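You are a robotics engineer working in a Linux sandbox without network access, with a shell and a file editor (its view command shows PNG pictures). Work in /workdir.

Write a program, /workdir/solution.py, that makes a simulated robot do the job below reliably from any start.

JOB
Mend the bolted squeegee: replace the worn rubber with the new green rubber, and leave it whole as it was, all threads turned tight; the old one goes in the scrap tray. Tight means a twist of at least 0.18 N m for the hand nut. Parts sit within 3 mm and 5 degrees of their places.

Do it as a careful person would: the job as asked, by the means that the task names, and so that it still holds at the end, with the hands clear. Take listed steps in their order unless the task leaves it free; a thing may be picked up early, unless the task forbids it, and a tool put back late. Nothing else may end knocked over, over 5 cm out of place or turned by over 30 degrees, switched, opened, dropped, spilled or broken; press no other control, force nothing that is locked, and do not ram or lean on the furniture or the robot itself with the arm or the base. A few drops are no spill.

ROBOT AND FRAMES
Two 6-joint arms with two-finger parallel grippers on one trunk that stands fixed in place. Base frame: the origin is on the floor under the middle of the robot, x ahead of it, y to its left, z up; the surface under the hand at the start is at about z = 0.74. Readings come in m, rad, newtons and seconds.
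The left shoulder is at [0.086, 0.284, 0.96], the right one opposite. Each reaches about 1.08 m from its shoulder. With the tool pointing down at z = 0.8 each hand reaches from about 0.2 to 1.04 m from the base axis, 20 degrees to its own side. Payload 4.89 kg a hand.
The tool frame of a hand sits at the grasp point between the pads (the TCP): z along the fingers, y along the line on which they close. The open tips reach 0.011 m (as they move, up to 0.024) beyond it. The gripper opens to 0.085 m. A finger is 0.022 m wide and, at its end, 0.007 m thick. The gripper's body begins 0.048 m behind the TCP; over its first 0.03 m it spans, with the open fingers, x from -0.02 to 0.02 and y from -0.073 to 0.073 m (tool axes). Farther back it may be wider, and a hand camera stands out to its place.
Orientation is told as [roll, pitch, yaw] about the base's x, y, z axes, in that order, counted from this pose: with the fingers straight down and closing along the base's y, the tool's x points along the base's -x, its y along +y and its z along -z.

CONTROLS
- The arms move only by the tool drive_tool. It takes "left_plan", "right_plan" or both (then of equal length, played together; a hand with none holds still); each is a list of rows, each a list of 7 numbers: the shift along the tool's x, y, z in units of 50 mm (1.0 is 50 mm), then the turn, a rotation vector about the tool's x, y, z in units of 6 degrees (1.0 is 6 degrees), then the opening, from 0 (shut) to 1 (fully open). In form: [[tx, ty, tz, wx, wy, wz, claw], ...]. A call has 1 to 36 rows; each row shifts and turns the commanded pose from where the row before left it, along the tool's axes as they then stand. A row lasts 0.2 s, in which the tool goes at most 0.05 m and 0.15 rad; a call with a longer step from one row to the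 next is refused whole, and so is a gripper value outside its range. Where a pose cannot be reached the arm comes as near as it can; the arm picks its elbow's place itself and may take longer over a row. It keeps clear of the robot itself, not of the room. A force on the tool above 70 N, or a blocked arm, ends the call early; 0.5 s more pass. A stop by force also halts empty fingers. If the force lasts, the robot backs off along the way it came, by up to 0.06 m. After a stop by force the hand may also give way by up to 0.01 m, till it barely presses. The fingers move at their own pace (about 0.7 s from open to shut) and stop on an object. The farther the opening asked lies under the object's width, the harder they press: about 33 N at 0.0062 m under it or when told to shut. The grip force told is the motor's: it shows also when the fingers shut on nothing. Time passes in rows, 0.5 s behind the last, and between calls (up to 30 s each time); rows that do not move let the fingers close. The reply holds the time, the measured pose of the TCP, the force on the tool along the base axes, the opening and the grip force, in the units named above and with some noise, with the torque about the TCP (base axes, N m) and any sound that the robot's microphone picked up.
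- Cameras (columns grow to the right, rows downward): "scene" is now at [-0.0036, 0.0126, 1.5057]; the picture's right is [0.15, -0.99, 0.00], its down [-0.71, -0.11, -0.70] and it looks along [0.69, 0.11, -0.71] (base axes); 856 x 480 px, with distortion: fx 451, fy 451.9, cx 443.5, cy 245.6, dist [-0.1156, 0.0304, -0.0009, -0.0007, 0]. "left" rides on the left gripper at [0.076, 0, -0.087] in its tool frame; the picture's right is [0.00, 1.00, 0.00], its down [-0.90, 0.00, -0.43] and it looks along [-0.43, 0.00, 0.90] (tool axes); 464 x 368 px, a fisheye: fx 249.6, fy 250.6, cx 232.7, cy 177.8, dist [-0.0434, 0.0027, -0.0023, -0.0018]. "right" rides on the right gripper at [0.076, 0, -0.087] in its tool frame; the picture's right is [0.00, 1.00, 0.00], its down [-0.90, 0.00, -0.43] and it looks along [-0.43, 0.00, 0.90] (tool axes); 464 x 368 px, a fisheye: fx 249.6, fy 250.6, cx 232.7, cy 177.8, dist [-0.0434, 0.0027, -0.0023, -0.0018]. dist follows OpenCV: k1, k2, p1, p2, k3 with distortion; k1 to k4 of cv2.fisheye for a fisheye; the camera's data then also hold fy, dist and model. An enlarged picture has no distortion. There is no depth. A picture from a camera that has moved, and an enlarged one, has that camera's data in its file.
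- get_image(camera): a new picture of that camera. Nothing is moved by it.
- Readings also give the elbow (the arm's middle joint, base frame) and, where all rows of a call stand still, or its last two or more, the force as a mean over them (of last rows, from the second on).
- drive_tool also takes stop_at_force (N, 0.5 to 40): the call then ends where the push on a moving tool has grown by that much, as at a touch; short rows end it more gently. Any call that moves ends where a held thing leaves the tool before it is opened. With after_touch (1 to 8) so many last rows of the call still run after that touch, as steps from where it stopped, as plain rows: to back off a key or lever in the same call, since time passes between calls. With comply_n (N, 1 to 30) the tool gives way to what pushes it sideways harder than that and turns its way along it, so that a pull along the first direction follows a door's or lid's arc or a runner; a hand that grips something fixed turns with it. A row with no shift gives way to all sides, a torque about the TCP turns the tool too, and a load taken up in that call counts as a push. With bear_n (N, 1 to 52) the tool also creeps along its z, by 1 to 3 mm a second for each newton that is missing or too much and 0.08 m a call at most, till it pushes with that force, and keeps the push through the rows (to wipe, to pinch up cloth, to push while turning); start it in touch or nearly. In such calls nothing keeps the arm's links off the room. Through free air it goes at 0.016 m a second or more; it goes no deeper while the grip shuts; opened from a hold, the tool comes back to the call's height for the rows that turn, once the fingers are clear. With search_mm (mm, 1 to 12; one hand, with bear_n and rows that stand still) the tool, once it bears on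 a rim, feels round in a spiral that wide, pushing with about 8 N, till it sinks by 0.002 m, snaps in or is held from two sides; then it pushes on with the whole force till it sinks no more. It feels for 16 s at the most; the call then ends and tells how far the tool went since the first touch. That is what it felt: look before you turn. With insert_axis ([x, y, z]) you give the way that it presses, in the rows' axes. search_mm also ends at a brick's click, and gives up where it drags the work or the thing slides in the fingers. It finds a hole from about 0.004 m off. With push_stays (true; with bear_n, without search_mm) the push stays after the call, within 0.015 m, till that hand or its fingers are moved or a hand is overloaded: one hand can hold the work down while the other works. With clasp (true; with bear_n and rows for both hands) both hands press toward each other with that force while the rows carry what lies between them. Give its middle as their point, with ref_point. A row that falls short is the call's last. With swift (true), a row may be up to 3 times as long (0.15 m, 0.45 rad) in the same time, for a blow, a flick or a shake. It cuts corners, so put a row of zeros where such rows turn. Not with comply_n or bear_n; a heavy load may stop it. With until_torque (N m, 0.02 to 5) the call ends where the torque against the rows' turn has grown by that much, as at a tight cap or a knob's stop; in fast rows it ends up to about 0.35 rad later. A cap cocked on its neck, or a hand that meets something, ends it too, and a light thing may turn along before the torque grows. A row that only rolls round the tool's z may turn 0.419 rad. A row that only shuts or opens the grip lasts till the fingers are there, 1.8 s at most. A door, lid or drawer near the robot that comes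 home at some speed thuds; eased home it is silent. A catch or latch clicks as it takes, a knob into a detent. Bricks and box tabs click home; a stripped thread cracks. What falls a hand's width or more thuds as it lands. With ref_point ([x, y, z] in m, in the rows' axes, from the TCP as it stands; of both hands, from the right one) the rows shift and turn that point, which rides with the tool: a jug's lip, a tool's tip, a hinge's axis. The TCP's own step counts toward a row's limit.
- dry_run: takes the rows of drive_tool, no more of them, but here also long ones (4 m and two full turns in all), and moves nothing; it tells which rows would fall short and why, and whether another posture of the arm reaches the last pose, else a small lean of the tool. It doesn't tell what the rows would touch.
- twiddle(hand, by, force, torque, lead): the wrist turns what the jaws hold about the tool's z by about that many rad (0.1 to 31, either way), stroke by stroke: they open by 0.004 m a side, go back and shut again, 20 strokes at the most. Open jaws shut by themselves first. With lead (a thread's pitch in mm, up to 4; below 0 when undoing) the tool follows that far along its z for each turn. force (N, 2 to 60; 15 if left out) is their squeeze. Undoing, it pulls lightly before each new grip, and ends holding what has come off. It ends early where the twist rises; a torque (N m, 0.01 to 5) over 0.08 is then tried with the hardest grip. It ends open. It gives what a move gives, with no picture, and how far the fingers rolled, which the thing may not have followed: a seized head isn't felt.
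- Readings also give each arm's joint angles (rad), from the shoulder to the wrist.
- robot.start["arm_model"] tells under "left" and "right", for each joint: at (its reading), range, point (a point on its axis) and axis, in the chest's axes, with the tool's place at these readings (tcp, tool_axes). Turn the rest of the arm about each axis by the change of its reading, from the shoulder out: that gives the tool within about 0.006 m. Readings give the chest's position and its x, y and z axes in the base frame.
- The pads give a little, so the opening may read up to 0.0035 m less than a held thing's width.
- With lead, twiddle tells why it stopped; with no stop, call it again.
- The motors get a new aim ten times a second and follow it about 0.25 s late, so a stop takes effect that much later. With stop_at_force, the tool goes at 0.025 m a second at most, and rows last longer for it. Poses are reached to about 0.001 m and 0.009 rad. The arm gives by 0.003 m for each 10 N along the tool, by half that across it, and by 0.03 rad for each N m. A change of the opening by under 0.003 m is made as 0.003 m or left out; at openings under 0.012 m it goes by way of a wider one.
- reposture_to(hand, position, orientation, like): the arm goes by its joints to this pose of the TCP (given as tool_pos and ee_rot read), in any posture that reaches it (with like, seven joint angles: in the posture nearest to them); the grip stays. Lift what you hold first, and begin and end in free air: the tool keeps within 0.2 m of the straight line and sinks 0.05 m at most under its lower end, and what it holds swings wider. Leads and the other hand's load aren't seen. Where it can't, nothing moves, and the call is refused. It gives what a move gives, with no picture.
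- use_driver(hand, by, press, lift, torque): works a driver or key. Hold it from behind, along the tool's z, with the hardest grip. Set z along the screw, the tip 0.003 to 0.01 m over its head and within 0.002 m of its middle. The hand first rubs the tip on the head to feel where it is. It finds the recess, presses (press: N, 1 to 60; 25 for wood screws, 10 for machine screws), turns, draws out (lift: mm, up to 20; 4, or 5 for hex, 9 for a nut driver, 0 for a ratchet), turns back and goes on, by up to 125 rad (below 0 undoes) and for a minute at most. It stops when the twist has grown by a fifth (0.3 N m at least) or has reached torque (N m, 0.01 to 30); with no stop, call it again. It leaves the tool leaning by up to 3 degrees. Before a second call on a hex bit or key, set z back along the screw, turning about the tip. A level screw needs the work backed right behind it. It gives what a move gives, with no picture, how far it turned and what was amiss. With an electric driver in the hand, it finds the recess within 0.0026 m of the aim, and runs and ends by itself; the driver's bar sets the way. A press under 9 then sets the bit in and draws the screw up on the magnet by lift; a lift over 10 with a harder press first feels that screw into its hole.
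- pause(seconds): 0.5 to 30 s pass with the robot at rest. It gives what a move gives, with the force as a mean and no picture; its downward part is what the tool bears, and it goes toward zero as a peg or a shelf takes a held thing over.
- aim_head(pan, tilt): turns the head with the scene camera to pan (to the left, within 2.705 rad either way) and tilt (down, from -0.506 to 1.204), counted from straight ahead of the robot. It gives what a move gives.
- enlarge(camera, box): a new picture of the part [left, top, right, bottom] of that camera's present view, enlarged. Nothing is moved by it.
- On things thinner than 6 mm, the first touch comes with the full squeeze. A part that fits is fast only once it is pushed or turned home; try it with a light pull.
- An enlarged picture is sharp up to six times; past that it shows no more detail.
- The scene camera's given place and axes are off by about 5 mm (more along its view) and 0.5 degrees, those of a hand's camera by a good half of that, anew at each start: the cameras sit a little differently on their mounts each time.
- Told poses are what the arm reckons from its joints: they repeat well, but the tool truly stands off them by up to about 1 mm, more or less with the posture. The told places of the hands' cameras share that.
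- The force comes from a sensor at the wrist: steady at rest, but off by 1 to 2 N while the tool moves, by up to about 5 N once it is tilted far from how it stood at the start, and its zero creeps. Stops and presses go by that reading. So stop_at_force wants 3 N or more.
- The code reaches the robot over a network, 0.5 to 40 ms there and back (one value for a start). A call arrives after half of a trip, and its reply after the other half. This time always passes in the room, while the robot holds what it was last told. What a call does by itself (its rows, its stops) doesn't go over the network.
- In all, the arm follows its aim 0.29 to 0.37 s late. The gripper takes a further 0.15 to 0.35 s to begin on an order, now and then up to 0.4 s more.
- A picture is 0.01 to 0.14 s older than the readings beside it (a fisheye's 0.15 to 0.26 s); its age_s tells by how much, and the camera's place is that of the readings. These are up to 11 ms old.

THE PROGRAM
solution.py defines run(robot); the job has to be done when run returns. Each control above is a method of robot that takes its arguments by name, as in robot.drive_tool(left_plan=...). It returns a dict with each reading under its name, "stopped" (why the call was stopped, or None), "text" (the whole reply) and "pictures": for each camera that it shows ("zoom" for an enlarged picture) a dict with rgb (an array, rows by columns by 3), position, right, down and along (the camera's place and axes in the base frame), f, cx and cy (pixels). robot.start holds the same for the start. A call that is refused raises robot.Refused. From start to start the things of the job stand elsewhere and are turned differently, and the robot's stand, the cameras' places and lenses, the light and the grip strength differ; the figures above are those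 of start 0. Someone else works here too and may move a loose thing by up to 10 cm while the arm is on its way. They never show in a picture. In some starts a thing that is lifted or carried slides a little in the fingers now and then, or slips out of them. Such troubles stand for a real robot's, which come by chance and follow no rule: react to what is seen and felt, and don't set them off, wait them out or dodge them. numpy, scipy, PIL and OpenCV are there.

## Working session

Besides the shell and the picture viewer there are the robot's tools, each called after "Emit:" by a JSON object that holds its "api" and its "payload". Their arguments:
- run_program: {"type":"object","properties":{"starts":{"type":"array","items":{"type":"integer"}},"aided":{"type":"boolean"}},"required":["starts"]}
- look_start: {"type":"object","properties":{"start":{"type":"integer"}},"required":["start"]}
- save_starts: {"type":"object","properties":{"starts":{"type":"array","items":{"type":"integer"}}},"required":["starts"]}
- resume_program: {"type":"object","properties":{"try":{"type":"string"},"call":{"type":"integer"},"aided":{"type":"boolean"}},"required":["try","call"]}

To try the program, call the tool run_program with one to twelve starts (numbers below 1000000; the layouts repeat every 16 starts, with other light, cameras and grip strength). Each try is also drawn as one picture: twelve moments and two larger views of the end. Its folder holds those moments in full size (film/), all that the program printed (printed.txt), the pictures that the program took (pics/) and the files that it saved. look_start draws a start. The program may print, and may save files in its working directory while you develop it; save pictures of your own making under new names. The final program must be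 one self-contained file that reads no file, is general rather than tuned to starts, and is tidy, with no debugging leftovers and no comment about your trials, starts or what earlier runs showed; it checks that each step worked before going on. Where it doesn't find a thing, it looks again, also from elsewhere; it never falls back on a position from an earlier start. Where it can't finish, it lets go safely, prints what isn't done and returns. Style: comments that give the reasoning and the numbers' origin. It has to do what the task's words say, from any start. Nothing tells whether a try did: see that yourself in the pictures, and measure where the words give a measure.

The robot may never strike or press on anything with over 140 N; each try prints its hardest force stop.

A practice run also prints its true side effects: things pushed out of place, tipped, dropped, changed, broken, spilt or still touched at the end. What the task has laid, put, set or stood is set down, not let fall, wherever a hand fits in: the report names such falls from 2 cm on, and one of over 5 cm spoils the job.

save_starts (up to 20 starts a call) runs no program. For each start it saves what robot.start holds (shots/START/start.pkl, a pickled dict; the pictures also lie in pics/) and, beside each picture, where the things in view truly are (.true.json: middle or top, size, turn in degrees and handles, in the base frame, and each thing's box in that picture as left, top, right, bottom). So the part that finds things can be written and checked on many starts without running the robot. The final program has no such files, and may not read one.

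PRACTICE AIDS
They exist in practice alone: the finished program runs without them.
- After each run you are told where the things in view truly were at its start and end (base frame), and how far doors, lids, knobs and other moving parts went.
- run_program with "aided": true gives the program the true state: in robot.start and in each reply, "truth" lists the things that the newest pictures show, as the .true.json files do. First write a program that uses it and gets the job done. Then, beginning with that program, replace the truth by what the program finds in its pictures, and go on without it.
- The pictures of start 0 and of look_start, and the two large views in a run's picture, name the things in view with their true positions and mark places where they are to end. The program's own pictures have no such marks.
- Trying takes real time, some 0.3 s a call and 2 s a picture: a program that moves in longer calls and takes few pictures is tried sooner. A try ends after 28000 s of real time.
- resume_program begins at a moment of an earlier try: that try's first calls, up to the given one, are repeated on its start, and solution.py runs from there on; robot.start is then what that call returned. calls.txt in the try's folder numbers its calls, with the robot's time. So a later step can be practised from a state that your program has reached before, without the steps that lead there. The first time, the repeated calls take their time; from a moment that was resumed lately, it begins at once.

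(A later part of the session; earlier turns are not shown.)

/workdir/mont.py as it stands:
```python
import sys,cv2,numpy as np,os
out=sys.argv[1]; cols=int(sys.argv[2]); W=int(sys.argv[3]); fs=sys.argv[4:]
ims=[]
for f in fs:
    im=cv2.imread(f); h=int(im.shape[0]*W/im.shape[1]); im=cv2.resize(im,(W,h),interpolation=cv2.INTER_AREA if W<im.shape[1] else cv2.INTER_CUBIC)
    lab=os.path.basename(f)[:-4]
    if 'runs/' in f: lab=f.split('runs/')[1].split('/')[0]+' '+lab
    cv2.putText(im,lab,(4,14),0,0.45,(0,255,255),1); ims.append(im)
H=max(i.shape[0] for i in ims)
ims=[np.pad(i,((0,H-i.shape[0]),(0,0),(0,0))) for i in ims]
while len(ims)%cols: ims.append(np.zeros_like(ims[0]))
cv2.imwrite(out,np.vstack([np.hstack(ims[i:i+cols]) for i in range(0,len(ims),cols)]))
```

```bash
cd /workdir && python mont.py tmp/m.png 2 1600 runs/029_start12/fit106.jpg runs/029_start12/fit116.jpg runs/029_start12/fit137.jpg runs/029_start12/fit147.jpg
```

```text
(no output)
```

View /workdir/tmp/m.png

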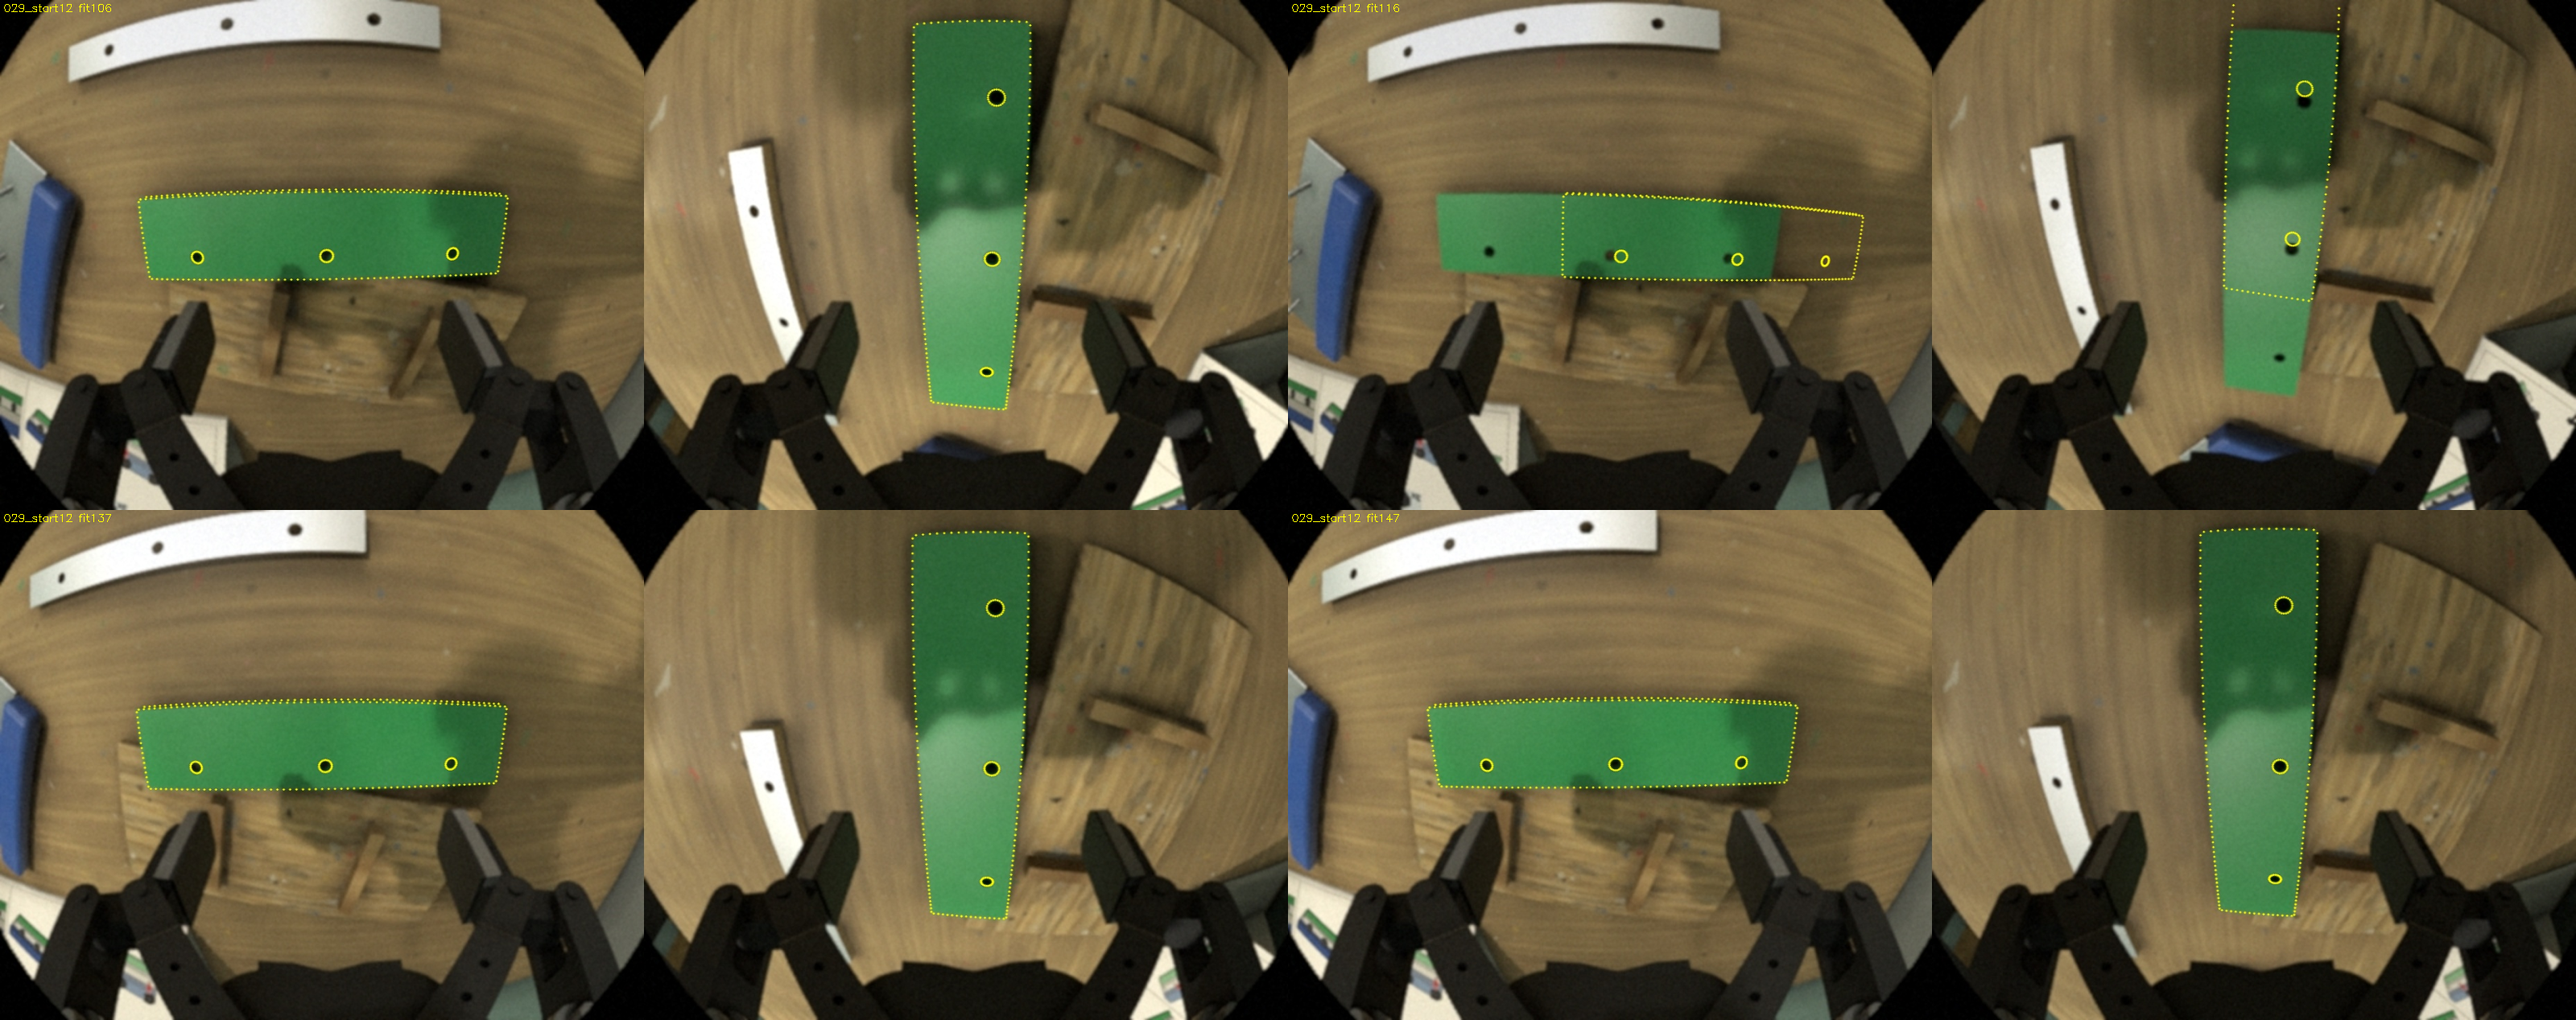

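View /workdir/runs/029_start12/film.png

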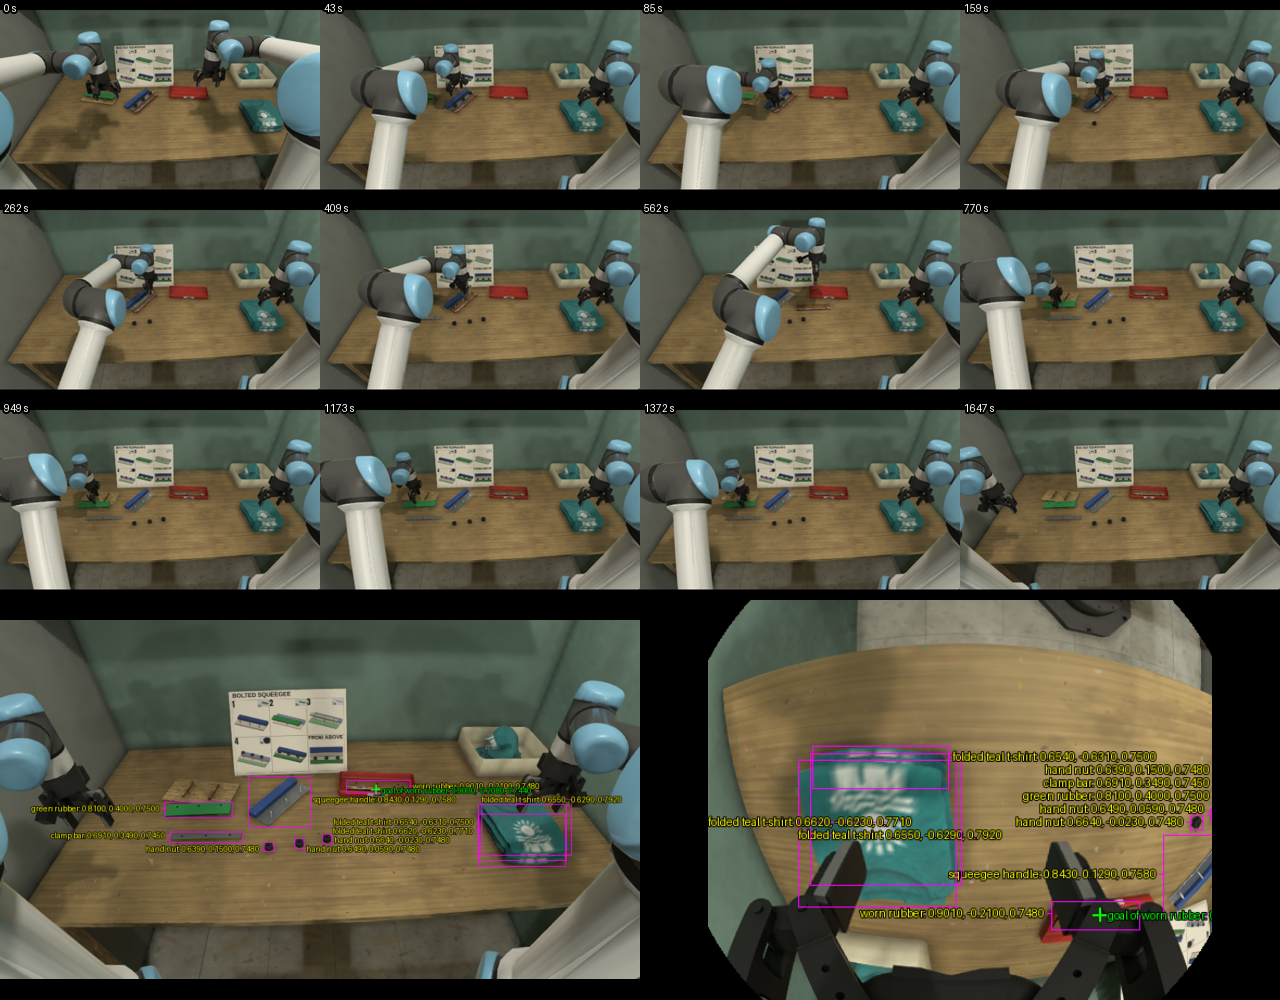

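```bash
cd /workdir && grep -n "fit" runs/029_start9/debug.txt | sed -n '160,185p' | cut -c1-150; echo; grep -n "fit" runs/029_start13/debug.txt | sed -n '55,75p' | cut -c1-150; cat runs/029_start9/printed.txt; grep -n "Stop!" runs/029_start9/debug.txt
```

```text
241:  fit148 clamp bar n2 share 1.00  [663.92 193.12 739.62] yaw -90.51 tilt 0.0
242:SEEN clamp bar rel [-41. -61.   0.] 1 pitch 0 roll 0 | off [ 0.1 -0.1  0.4] true tilt 0 fit 148
245:  fit149 clamp bar n2 share 1.00  [663.82 192.97 739.14] yaw -90.41 tilt 0.2
246:  fit150 clamp bar n2 share 1.00  [663.75 193.04 739.62] yaw -90.45 tilt 0.0
247:SEEN clamp bar rel [-41. -61.   0.] 1 pitch 0 roll 0 | off [ 0.3 -0.   0.4] true tilt 0 fit 150
250:  fit151 clamp bar n2 share 1.00  [663.99 193.09 739.07] yaw -90.46 tilt 0.0
251:  fit152 clamp bar n2 share 1.00  [663.9  193.15 739.62] yaw -90.47 tilt 0.0
252:SEEN clamp bar rel [-41. -61.   0.] 1 pitch 0 roll 0 | off [ 0.1 -0.2  0.4] true tilt 0 fit 152
260:  fit153 clamp bar n2 share 1.00  [647.17 229.47 739.22] yaw -95.28 tilt 0.7
261:  fit154 clamp bar n2 share 1.00  [647.17 229.47 739.22] yaw -95.28 tilt 0.7
262:  fit155 clamp bar n2 share 1.00  [647.16 229.47 739.23] yaw -95.27 tilt 0.7
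263:  fit156 clamp bar n2 share 0.19  [643.74 191.47 738.82] yaw -95.20 tilt 0.5
264:  fit157 clamp bar n2 share 1.00  [647.17 229.47 739.22] yaw -95.28 tilt 0.7
265:  fit158 clamp bar n2 share 1.00  [647.17 229.47 739.22] yaw -95.27 tilt 0.7
266:  fit159 clamp bar n2 share 0.19  [643.79 191.54 738.97] yaw -95.20 tilt 1.0
267:  fit160 clamp bar n2 share 1.00  [647.17 229.48 739.23] yaw -95.28 tilt 0.7
268:  fit161 clamp bar n2 share 1.00  [647.17 229.48 739.23] yaw -95.28 tilt 0.7
269:  fit162 clamp bar n2 share 0.00  [499.47 287.58 794.7 ] yaw -89.57 tilt 30.7
270:  fit163 clamp bar n2 share 1.00  [646.98 229.63 739.62] yaw -95.34 tilt 0.0
271:SEEN clamp bar rel [-77. -79.   0.] -4 pitch 0 roll 0 | off [0.  0.4 0.4] true tilt 0 fit 163
273:  fit164 clamp bar n1 share 0.99 NOEND [647.58 229.36 787.37] yaw -95.16 tilt 0.2 held [-0.55  0.11 27.43] change [ 0.16  0.11 -0.35] [-0.02  0.05
276:  fit165 clamp bar n2 share 0.41  [713.1  151.88 765.14] yaw -91.16 tilt 46.1
277:  fit166 clamp bar n2 share 0.00 NOEND [723.84 151.4  739.62] yaw -91.22 tilt 0.0
278:  fit167 clamp bar n2 share 0.93  [757.88 150.5  735.44] yaw -90.72 tilt 3.8
279:  fit168 clamp bar n2 share 0.00 NOEND [717.76 239.36 731.26] yaw -92.33 tilt 48.7
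280:  fit169 clamp bar n2 share 0.41  [713.1  151.88 765.14] yaw -91.16 tilt 46.1

99:  fit53 worn rubber n2 share 0.80  [755.26 184.54 746.19] yaw -130.76 tilt 2.9
100:  fit54 worn rubber n2 share 0.82  [755.18 184.63 746.11] yaw -130.84 tilt 2.8
101:  fit55 worn rubber n2 share 0.06  [707.71 129.91 747.51] yaw -131.72 tilt 1.6
102:SEEN worn rubber rel [  0. -11.   6.] 1 pitch 1 roll 3 | off [-1.1 -0.9  0.8] true tilt 0 fit 55
104:  fit56 worn rubber n1 share 0.88 NOEND [755.85 183.76 786.63] yaw -131.37 tilt 0.5 held [ 0.41 -0.06 23.12] change [1.23 0.06 0.16] [-0.02  0.69 
107:  fit57 worn rubber n2 share 0.27  [746.89 164.23 741.57] yaw -134.71 tilt 43.6
108:  fit58 worn rubber n2 share 0.16  [738.09 157.13 742.76] yaw -132.89 tilt 35.1
109:  fit59 worn rubber n2 share 0.27  [746.89 164.23 741.57] yaw -134.71 tilt 43.6
110:  fit60 worn rubber n2 share 0.22  [746.84 164.65 745.97] yaw -133.87 tilt 47.5
112:  fit61 worn rubber n2 share 0.48  [740.61 168.34 755.19] yaw -130.87 tilt 65.7
113:  fit62 worn rubber n2 share 0.48  [740.61 168.34 755.19] yaw -130.87 tilt 65.7
114:  fit63 worn rubber n2 share 0.09  [744.09 161.06 744.45] yaw -133.36 tilt 14.1
115:  fit64 worn rubber n2 share 0.04  [697.59 105.97 746.84] yaw -129.51 tilt 32.4
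116:  fit65 worn rubber n2 share 0.12  [744.75 161.77 743.77] yaw -132.08 tilt 12.3
117:  fit66 worn rubber n2 share 0.11  [742.95 160.08 744.77] yaw -131.85 tilt 13.8
118:  fit67 worn rubber n2 share 0.10  [696.93 110.54 746.87] yaw -132.76 tilt 11.8
119:  fit68 worn rubber n2 share 0.15  [745.85 164.92 756.73] yaw -132.89 tilt 31.9
121:  fit69 worn rubber n2 share 0.31  [758.17 178.09 744.47] yaw -133.89 tilt 49.2
122:  fit70 worn rubber n2 share 0.31  [758.17 178.09 744.47] yaw -133.89 tilt 49.2
123:  fit71 worn rubber n2 share 0.30  [759.56 179.23 742.86] yaw -134.07 tilt 47.9
124:  fit72 worn rubber n2 share 0.08  [727.36 134.46 724.55] yaw -131.37 tilt 0.7
Stopped: cannot make out the clamp bar.
Not done: put on the clamp bar; put on and tighten hand nut 1; put on and tighten hand nut 2; put on and tighten hand nut 3; take the hands away.
90:PRINT Stop! 452.3 stopped in row 1 (left hand): the force on the tool passed its limit at 70 N (the readings are from after the 
```

```bash
cd /workdir && python mont.py tmp/m.png 2 1200 runs/029_start9/fit165.jpg runs/029_start9/fit167.jpg runs/029_start13/fit057.jpg runs/029_start13/fit061.jpg; sed -n 70,100p runs/029_start9/debug.txt | cut -c1-170
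```

```text
  fit33 worn rubber n1 share 0.58 NOEND [698.17 155.39 785.94] yaw -96.80 tilt 0.1 held [ 0.07  0.29 22.02] change [ 0.13 -0.29  0.06] [0.09 0.03 0.08]
PRINT Once more: INJ worn rubber.
LOST INJ worn rubber 408.4 [0.67 0.06 0.81] 
  fit34 worn rubber n2 share 0.25  [687.48  82.52 739.95] yaw -92.83 tilt 58.3
  fit35 worn rubber n2 share 0.54  [686.52 104.75 754.09] yaw -93.85 tilt 63.0
  fit36 worn rubber n2 share 0.50  [688.25 103.29 748.79] yaw -94.19 tilt 65.2
  fit37 worn rubber n2 share 0.46  [690.73 133.93 741.95] yaw -97.95 tilt 44.9
  fit38 worn rubber n2 share 0.25  [687.48  82.52 739.95] yaw -92.83 tilt 58.3
  fit39 worn rubber n2 share 0.92  [681.39 105.53 757.31] yaw -92.58 tilt 47.1
  fit40 worn rubber n2 share 0.17  [691.83 135.84 737.61] yaw -98.10 tilt 7.4
  fit41 worn rubber n2 share 0.10  [671.11  62.55 775.43] yaw -93.16 tilt 25.6
  fit42 worn rubber n2 share 0.90  [681.29 105.51 757.32] yaw -92.56 tilt 46.7
  fit43 worn rubber n2 share 0.78  [682.31 105.51 757.38] yaw -92.61 tilt 49.4
SEEN worn rubber rel [ 52. -19.  18.] 4 pitch 0 roll 49 | off [-2.1  0.4  0.1] true tilt 47 fit 43
  close 54 54.8 [ 0.08 -0.19 -0.01]
  close 50 50.8 [-0.14 -0.23  0.48]
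  close 46 46.4 [-0.66  0.06  2.27]
  close 42 42.4 [-1.96  0.26  5.8 ]
  close 38 39.7 [-0.88  0.48  8.75]
  close 34 39.3 [ 2.72 -0.02  1.15]
PRINT Stop! 452.3 stopped in row 1 (left hand): the force on the tool passed its limit at 70 N (the readings are from after the 
PRINT Once more: the worn rubber slipped out of the fingers.
LOST the worn rubber slipped out of the fingers 458.6 [0.73 0.1  0.84] 
  fit44 worn rubber n2 share 0.12  [717.33 105.8  761.56] yaw -92.93 tilt 38.2
  fit45 worn rubber n2 share 0.56  [716.94 115.89 749.19] yaw -94.01 tilt 67.6
  fit46 worn rubber n2 share 0.19  [721.97 115.95 737.96] yaw -92.66 tilt 6.8
  fit47 worn rubber n2 share 0.02  [717.59  25.63 746.18] yaw -91.77 tilt 13.2
  fit48 worn rubber n2 share 0.12  [717.33 105.8  761.56] yaw -92.93 tilt 38.2
  fit49 worn rubber n2 share 0.12  [716.85 107.03 763.73] yaw -92.19 tilt 38.9
  fit50 worn rubber n2 share 0.13  [715.48 101.49 766.77] yaw -92.99 tilt 41.4
PRINT Looking for the worn rubber.
```

View /workdir/tmp/m.png

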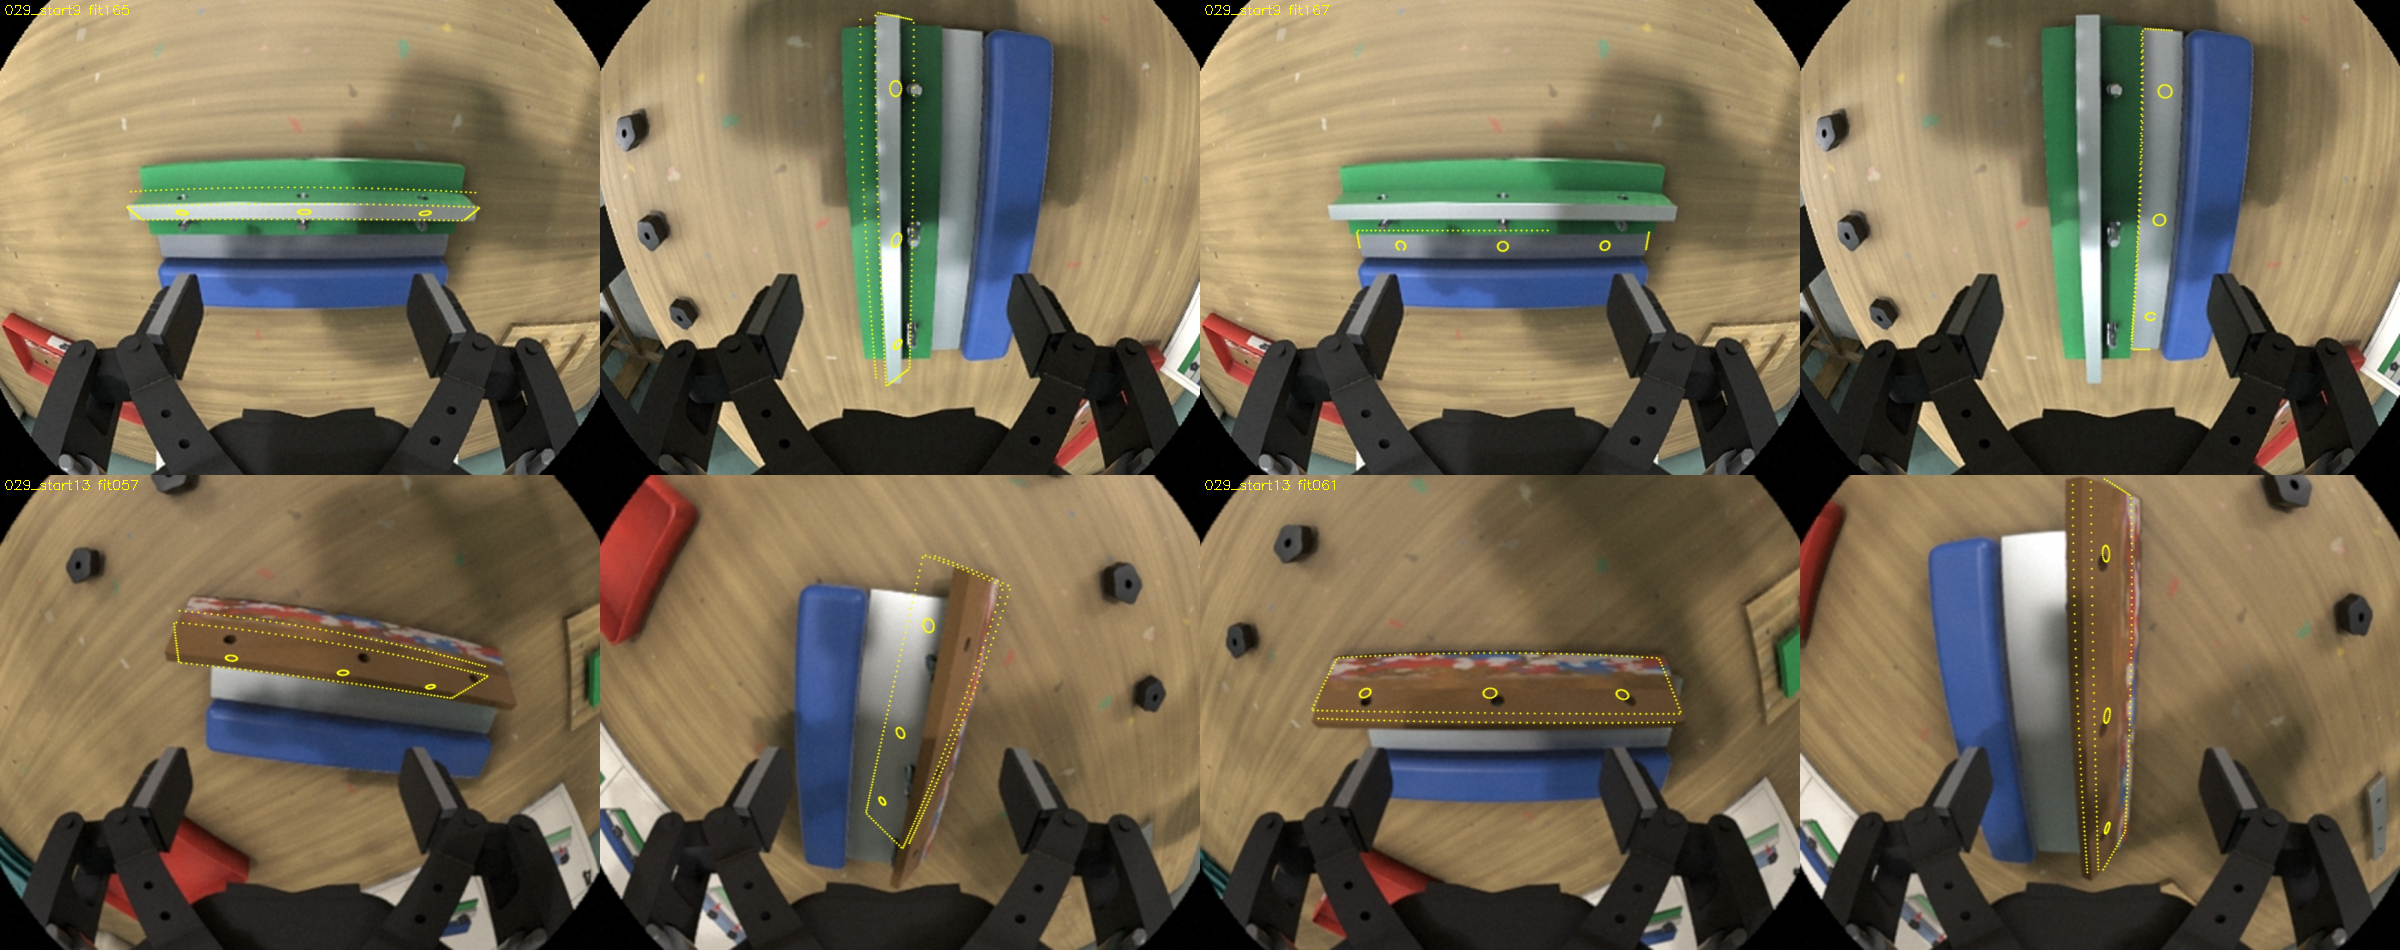

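```bash
cd /workdir && cat dev.py; cat t20.py; ls runs/029_start13/pics | wc -l; ls runs/029_start13/pics | tail -60 | tr '\n' ' '; tail -5 runs/029_start13/calls.txt | cut -c1-300; grep -h mount runs/029_start13/debug.txt runs/029_start9/debug.txt; grep -h "^table" runs/029_start13/debug.txt runs/029_start9/debug.txt
```

```text
import json,cv2,numpy as np,glob,os
_src=''.join(open('/workdir/src/'+f).read() for f in sorted(os.listdir('/workdir/src')) if f.endswith('.py'))
exec(compile(_src,'solution','exec'))
np.set_printoptions(precision=2,suppress=True,linewidth=200)
def loadpic(path):
    c=json.load(open(path[:-4]+'.json')); c['rgb']=cv2.imread(path)[:,:,::-1].copy(); return c
_al=unit(np.array([-0.4306,0,0.9025])); CAM=pose_of([0.0763,0,-0.0867],np.array([[0,1,0],np.cross(_al,[0,1,0]),_al]).T)
def handview(path,gap,C=None):
    v=View(loadpic(path),C); v.tool=v.told@inv(CAM); v.screens=v.gripper=[(v.tool,b) for b in gripper_boxes(gap)]; return v
def placed(shape,shift):
    s=np.array(shift)*MM
    return [p._replace(points=p.points+s[:2],bottom=p.bottom+s[2],top=p.top+s[2],box=None if p.box is None else p.box+s) for p in shape]
def overlay(v,items,k=3,crop=None):
    im=cv2.resize(v.lens['rgb'][:,:,::-1],None,fx=k,fy=k,interpolation=cv2.INTER_CUBIC)
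    for shape,pose in items:
        px=edges(v,shape,pose).pixels
        for q in px: cv2.circle(im,(int(round((q[0]+.5)*k*16-8)),int(round((q[1]+.5)*k*16-8))),16,(0,255,255),-1,cv2.LINE_AA,4)
    return im

def DEBUG(*a,**k): pass
def LOG(*a): pass
from dev import *
class H(Hand):
    def __init__(s): s.sign=1; s.aim=pose_of([.7,.2,.9],DOWN); s.load=None
h=H(); job=Job.__new__(Job); job.table=0.74
g=Part('g',GREEN)
for roll,edge in ((0,0),(20,0),(36,0),(-44,0),(-44,1),(59,1)):
    r=math.radians(roll)
    g.pose=nudged(level([.75,.1,.74+25*MM*abs(math.sin(r))],-1.5),[0,0,0,r,0,0])
    tool,op=job.strip_grip(h,g,None,0.037,edge)
    F=inv(level([.75,.1,.74],-1.5))
    print(roll,edge,'open',round(op*1000,1),'tilt',round(math.degrees(tilt_of(tool))),'tips',carried(F@tool,[[0,s*op/2,finger_reach(op)] for s in(-1,1)])*1000)
    print('    sec',carried(F@g.pose,corners(g.box))[:4,1:].ravel()*1000)
    h.load=g;h.grasp=squared(inv(tool)@g.pose,edge); t=uprighted(level([.75,.1,.8],-1.5)@inv(h.grasp)); P=t@h.grasp
    print('    lay roll',round(math.degrees(math.asin(P[2,1]))),'up',P[2,2].round(2),'overhang',round(h.overhang(t)*1000,1)); h.load=None
150
248_left.json 248_left.png 253_left.json 253_left.png 266_left.json 266_left.png 278_left.json 278_left.png 281_left.json 281_left.png 286_left.json 286_left.png 295_left.json 295_left.png 298_left.json 298_left.png 302_left.json 302_left.png 305_left.json 305_left.png 308_left.json 308_left.png 313_left.json 313_left.png 316_left.json 316_left.png 319_left.json 319_left.png 324_scene.json 324_scene.png 327_left.json 327_left.png 330_left.json 330_left.png 335_scene.json 335_scene.png 338_left.json 338_left.png 341_left.json 341_left.png 346_scene.json 346_scene.png 349_left.json 349_left.png 352_left.json 352_left.png 357_scene.json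 357_scene.png 360_left.json 360_left.png 363_left.json 363_left.png 368_scene.json 368_scene.png 371_left.json 371_left.png 374_left.json 374_left.png 379_scene.json 379_scene.png 339 645.4 s drive_tool
340 646.2 s drive_tool
341 648.1 s drive_tool
342 649.0 s drive_tool
343 650.4 s drive_tool
mount [ 76.2    0.04 -86.98] [ 1.32  1.97 -1.43] [-0.17  0.47 -0.28]
mount [ 76.37   0.01 -86.91] [-1.86  1.34 -2.32] [-0.14  0.13 -0.33]
mount [ 76.34  -0.01 -86.6 ] [ 0.35 -2.58  2.96] [-0.14  0.62 -0.01]
table 0.7400166691169264 [0.1 0.2 0.7]
table 0.7396166691169264 [ 0.1 -0.1  0.8]
```

```bash
cd /workdir && ls runs/029_start9/pics | grep png | tr '\n' ' '; echo; ls runs/029_start13/pics | grep png | tr '\n' ' '; echo; grep -h "squeegee n" runs/029_start13/debug.txt | tail -2;  grep -h "squeegee n" runs/029_start9/debug.txt | tail -2; python mont.py tmp/m.png 6 400 $(ls runs/029_start13/pics/*_left.png | tail -30)
```

```text
000_left.png 000_right.png 000_scene.png 006_scene.png 016_left.png 019_left.png 022_left.png 024_left.png 027_left.png 029_left.png 032_left.png 034_left.png 037_left.png 039_left.png 042_left.png 048_left.png 057_left.png 062_left.png 068_left.png 073_left.png 079_left.png 084_left.png 104_left.png 109_left.png 117_left.png 122_left.png 127_left.png 132_left.png 137_left.png 141_left.png 160_left.png 164_left.png 172_left.png 177_left.png 181_left.png 186_left.png 190_left.png 195_left.png 211_left.png 217_left.png 229_left.png 234_left.png 244_left.png 247_left.png 251_left.png 255_left.png 275_left.png 278_left.png 283_left.png 286_left.png 289_left.png 316_left.png 319_left.png 325_left.png 339_right.png 341_right.png 344_right.png 346_right.png 348_right.png 350_right.png 352_right.png 354_right.png 356_right.png 360_right.png 363_right.png 369_right.png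 378_right.png 381_right.png 386_right.png 389_right.png 401_right.png 404_right.png 410_right.png 413_right.png 424_right.png 427_right.png 431_right.png 440_left.png 443_left.png 447_left.png 450_left.png 462_left.png 465_left.png 476_left.png 479_left.png 485_left.png 488_left.png 491_left.png 500_left.png 503_left.png 506_left.png 510_left.png 514_left.png 518_left.png 521_left.png 524_left.png 529_left.png 538_left.png 542_left.png 546_left.png 549_left.png 557_left.png 560_left.png 570_left.png 574_left.png 593_left.png 596_left.png 603_left.png 612_left.png 616_left.png 620_left.png 623_left.png 626_left.png 630_left.png 633_left.png 636_left.png 642_scene.png 645_left.png 648_left.png 653_scene.png 656_left.png 659_left.png 664_scene.png 667_left.png 670_left.png 675_scene.png 678_left.png 681_left.png 686_scene.png 689_left.png 692_left.png 697_scene.png 
000_left.png 000_right.png 000_scene.png 006_scene.png 016_left.png 019_left.png 021_left.png 024_left.png 026_left.png 029_left.png 031_left.png 034_left.png 036_left.png 040_left.png 045_left.png 054_left.png 059_left.png 065_left.png 070_left.png 076_left.png 081_left.png 099_left.png 104_left.png 112_left.png 117_left.png 122_left.png 127_left.png 132_left.png 136_left.png 153_left.png 158_left.png 166_left.png 171_left.png 175_left.png 180_left.png 184_left.png 189_left.png 206_left.png 211_left.png 219_left.png 222_left.png 227_left.png 237_left.png 240_left.png 244_left.png 248_left.png 253_left.png 266_left.png 278_left.png 281_left.png 286_left.png 295_left.png 298_left.png 302_left.png 305_left.png 308_left.png 313_left.png 316_left.png 319_left.png 324_scene.png 327_left.png 330_left.png 335_scene.png 338_left.png 341_left.png 346_scene.png 349_left.png 352_left.png 357_scene.png 360_left.png 363_left.png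 368_scene.png 371_left.png 374_left.png 379_scene.png 
  fit27 squeegee n1 share 1.00  [763.07 177.59 740.02] yaw -131.30 tilt 0.0
  fit45 squeegee n1 share 1.00  [763.77 177.32 740.02] yaw -131.37 tilt 0.0
  fit119 squeegee n1 share 1.00  [723.9  151.46 739.62] yaw -90.91 tilt 0.0
  fit122 squeegee n1 share 1.00  [724.12 151.17 739.62] yaw -91.21 tilt 0.0
```

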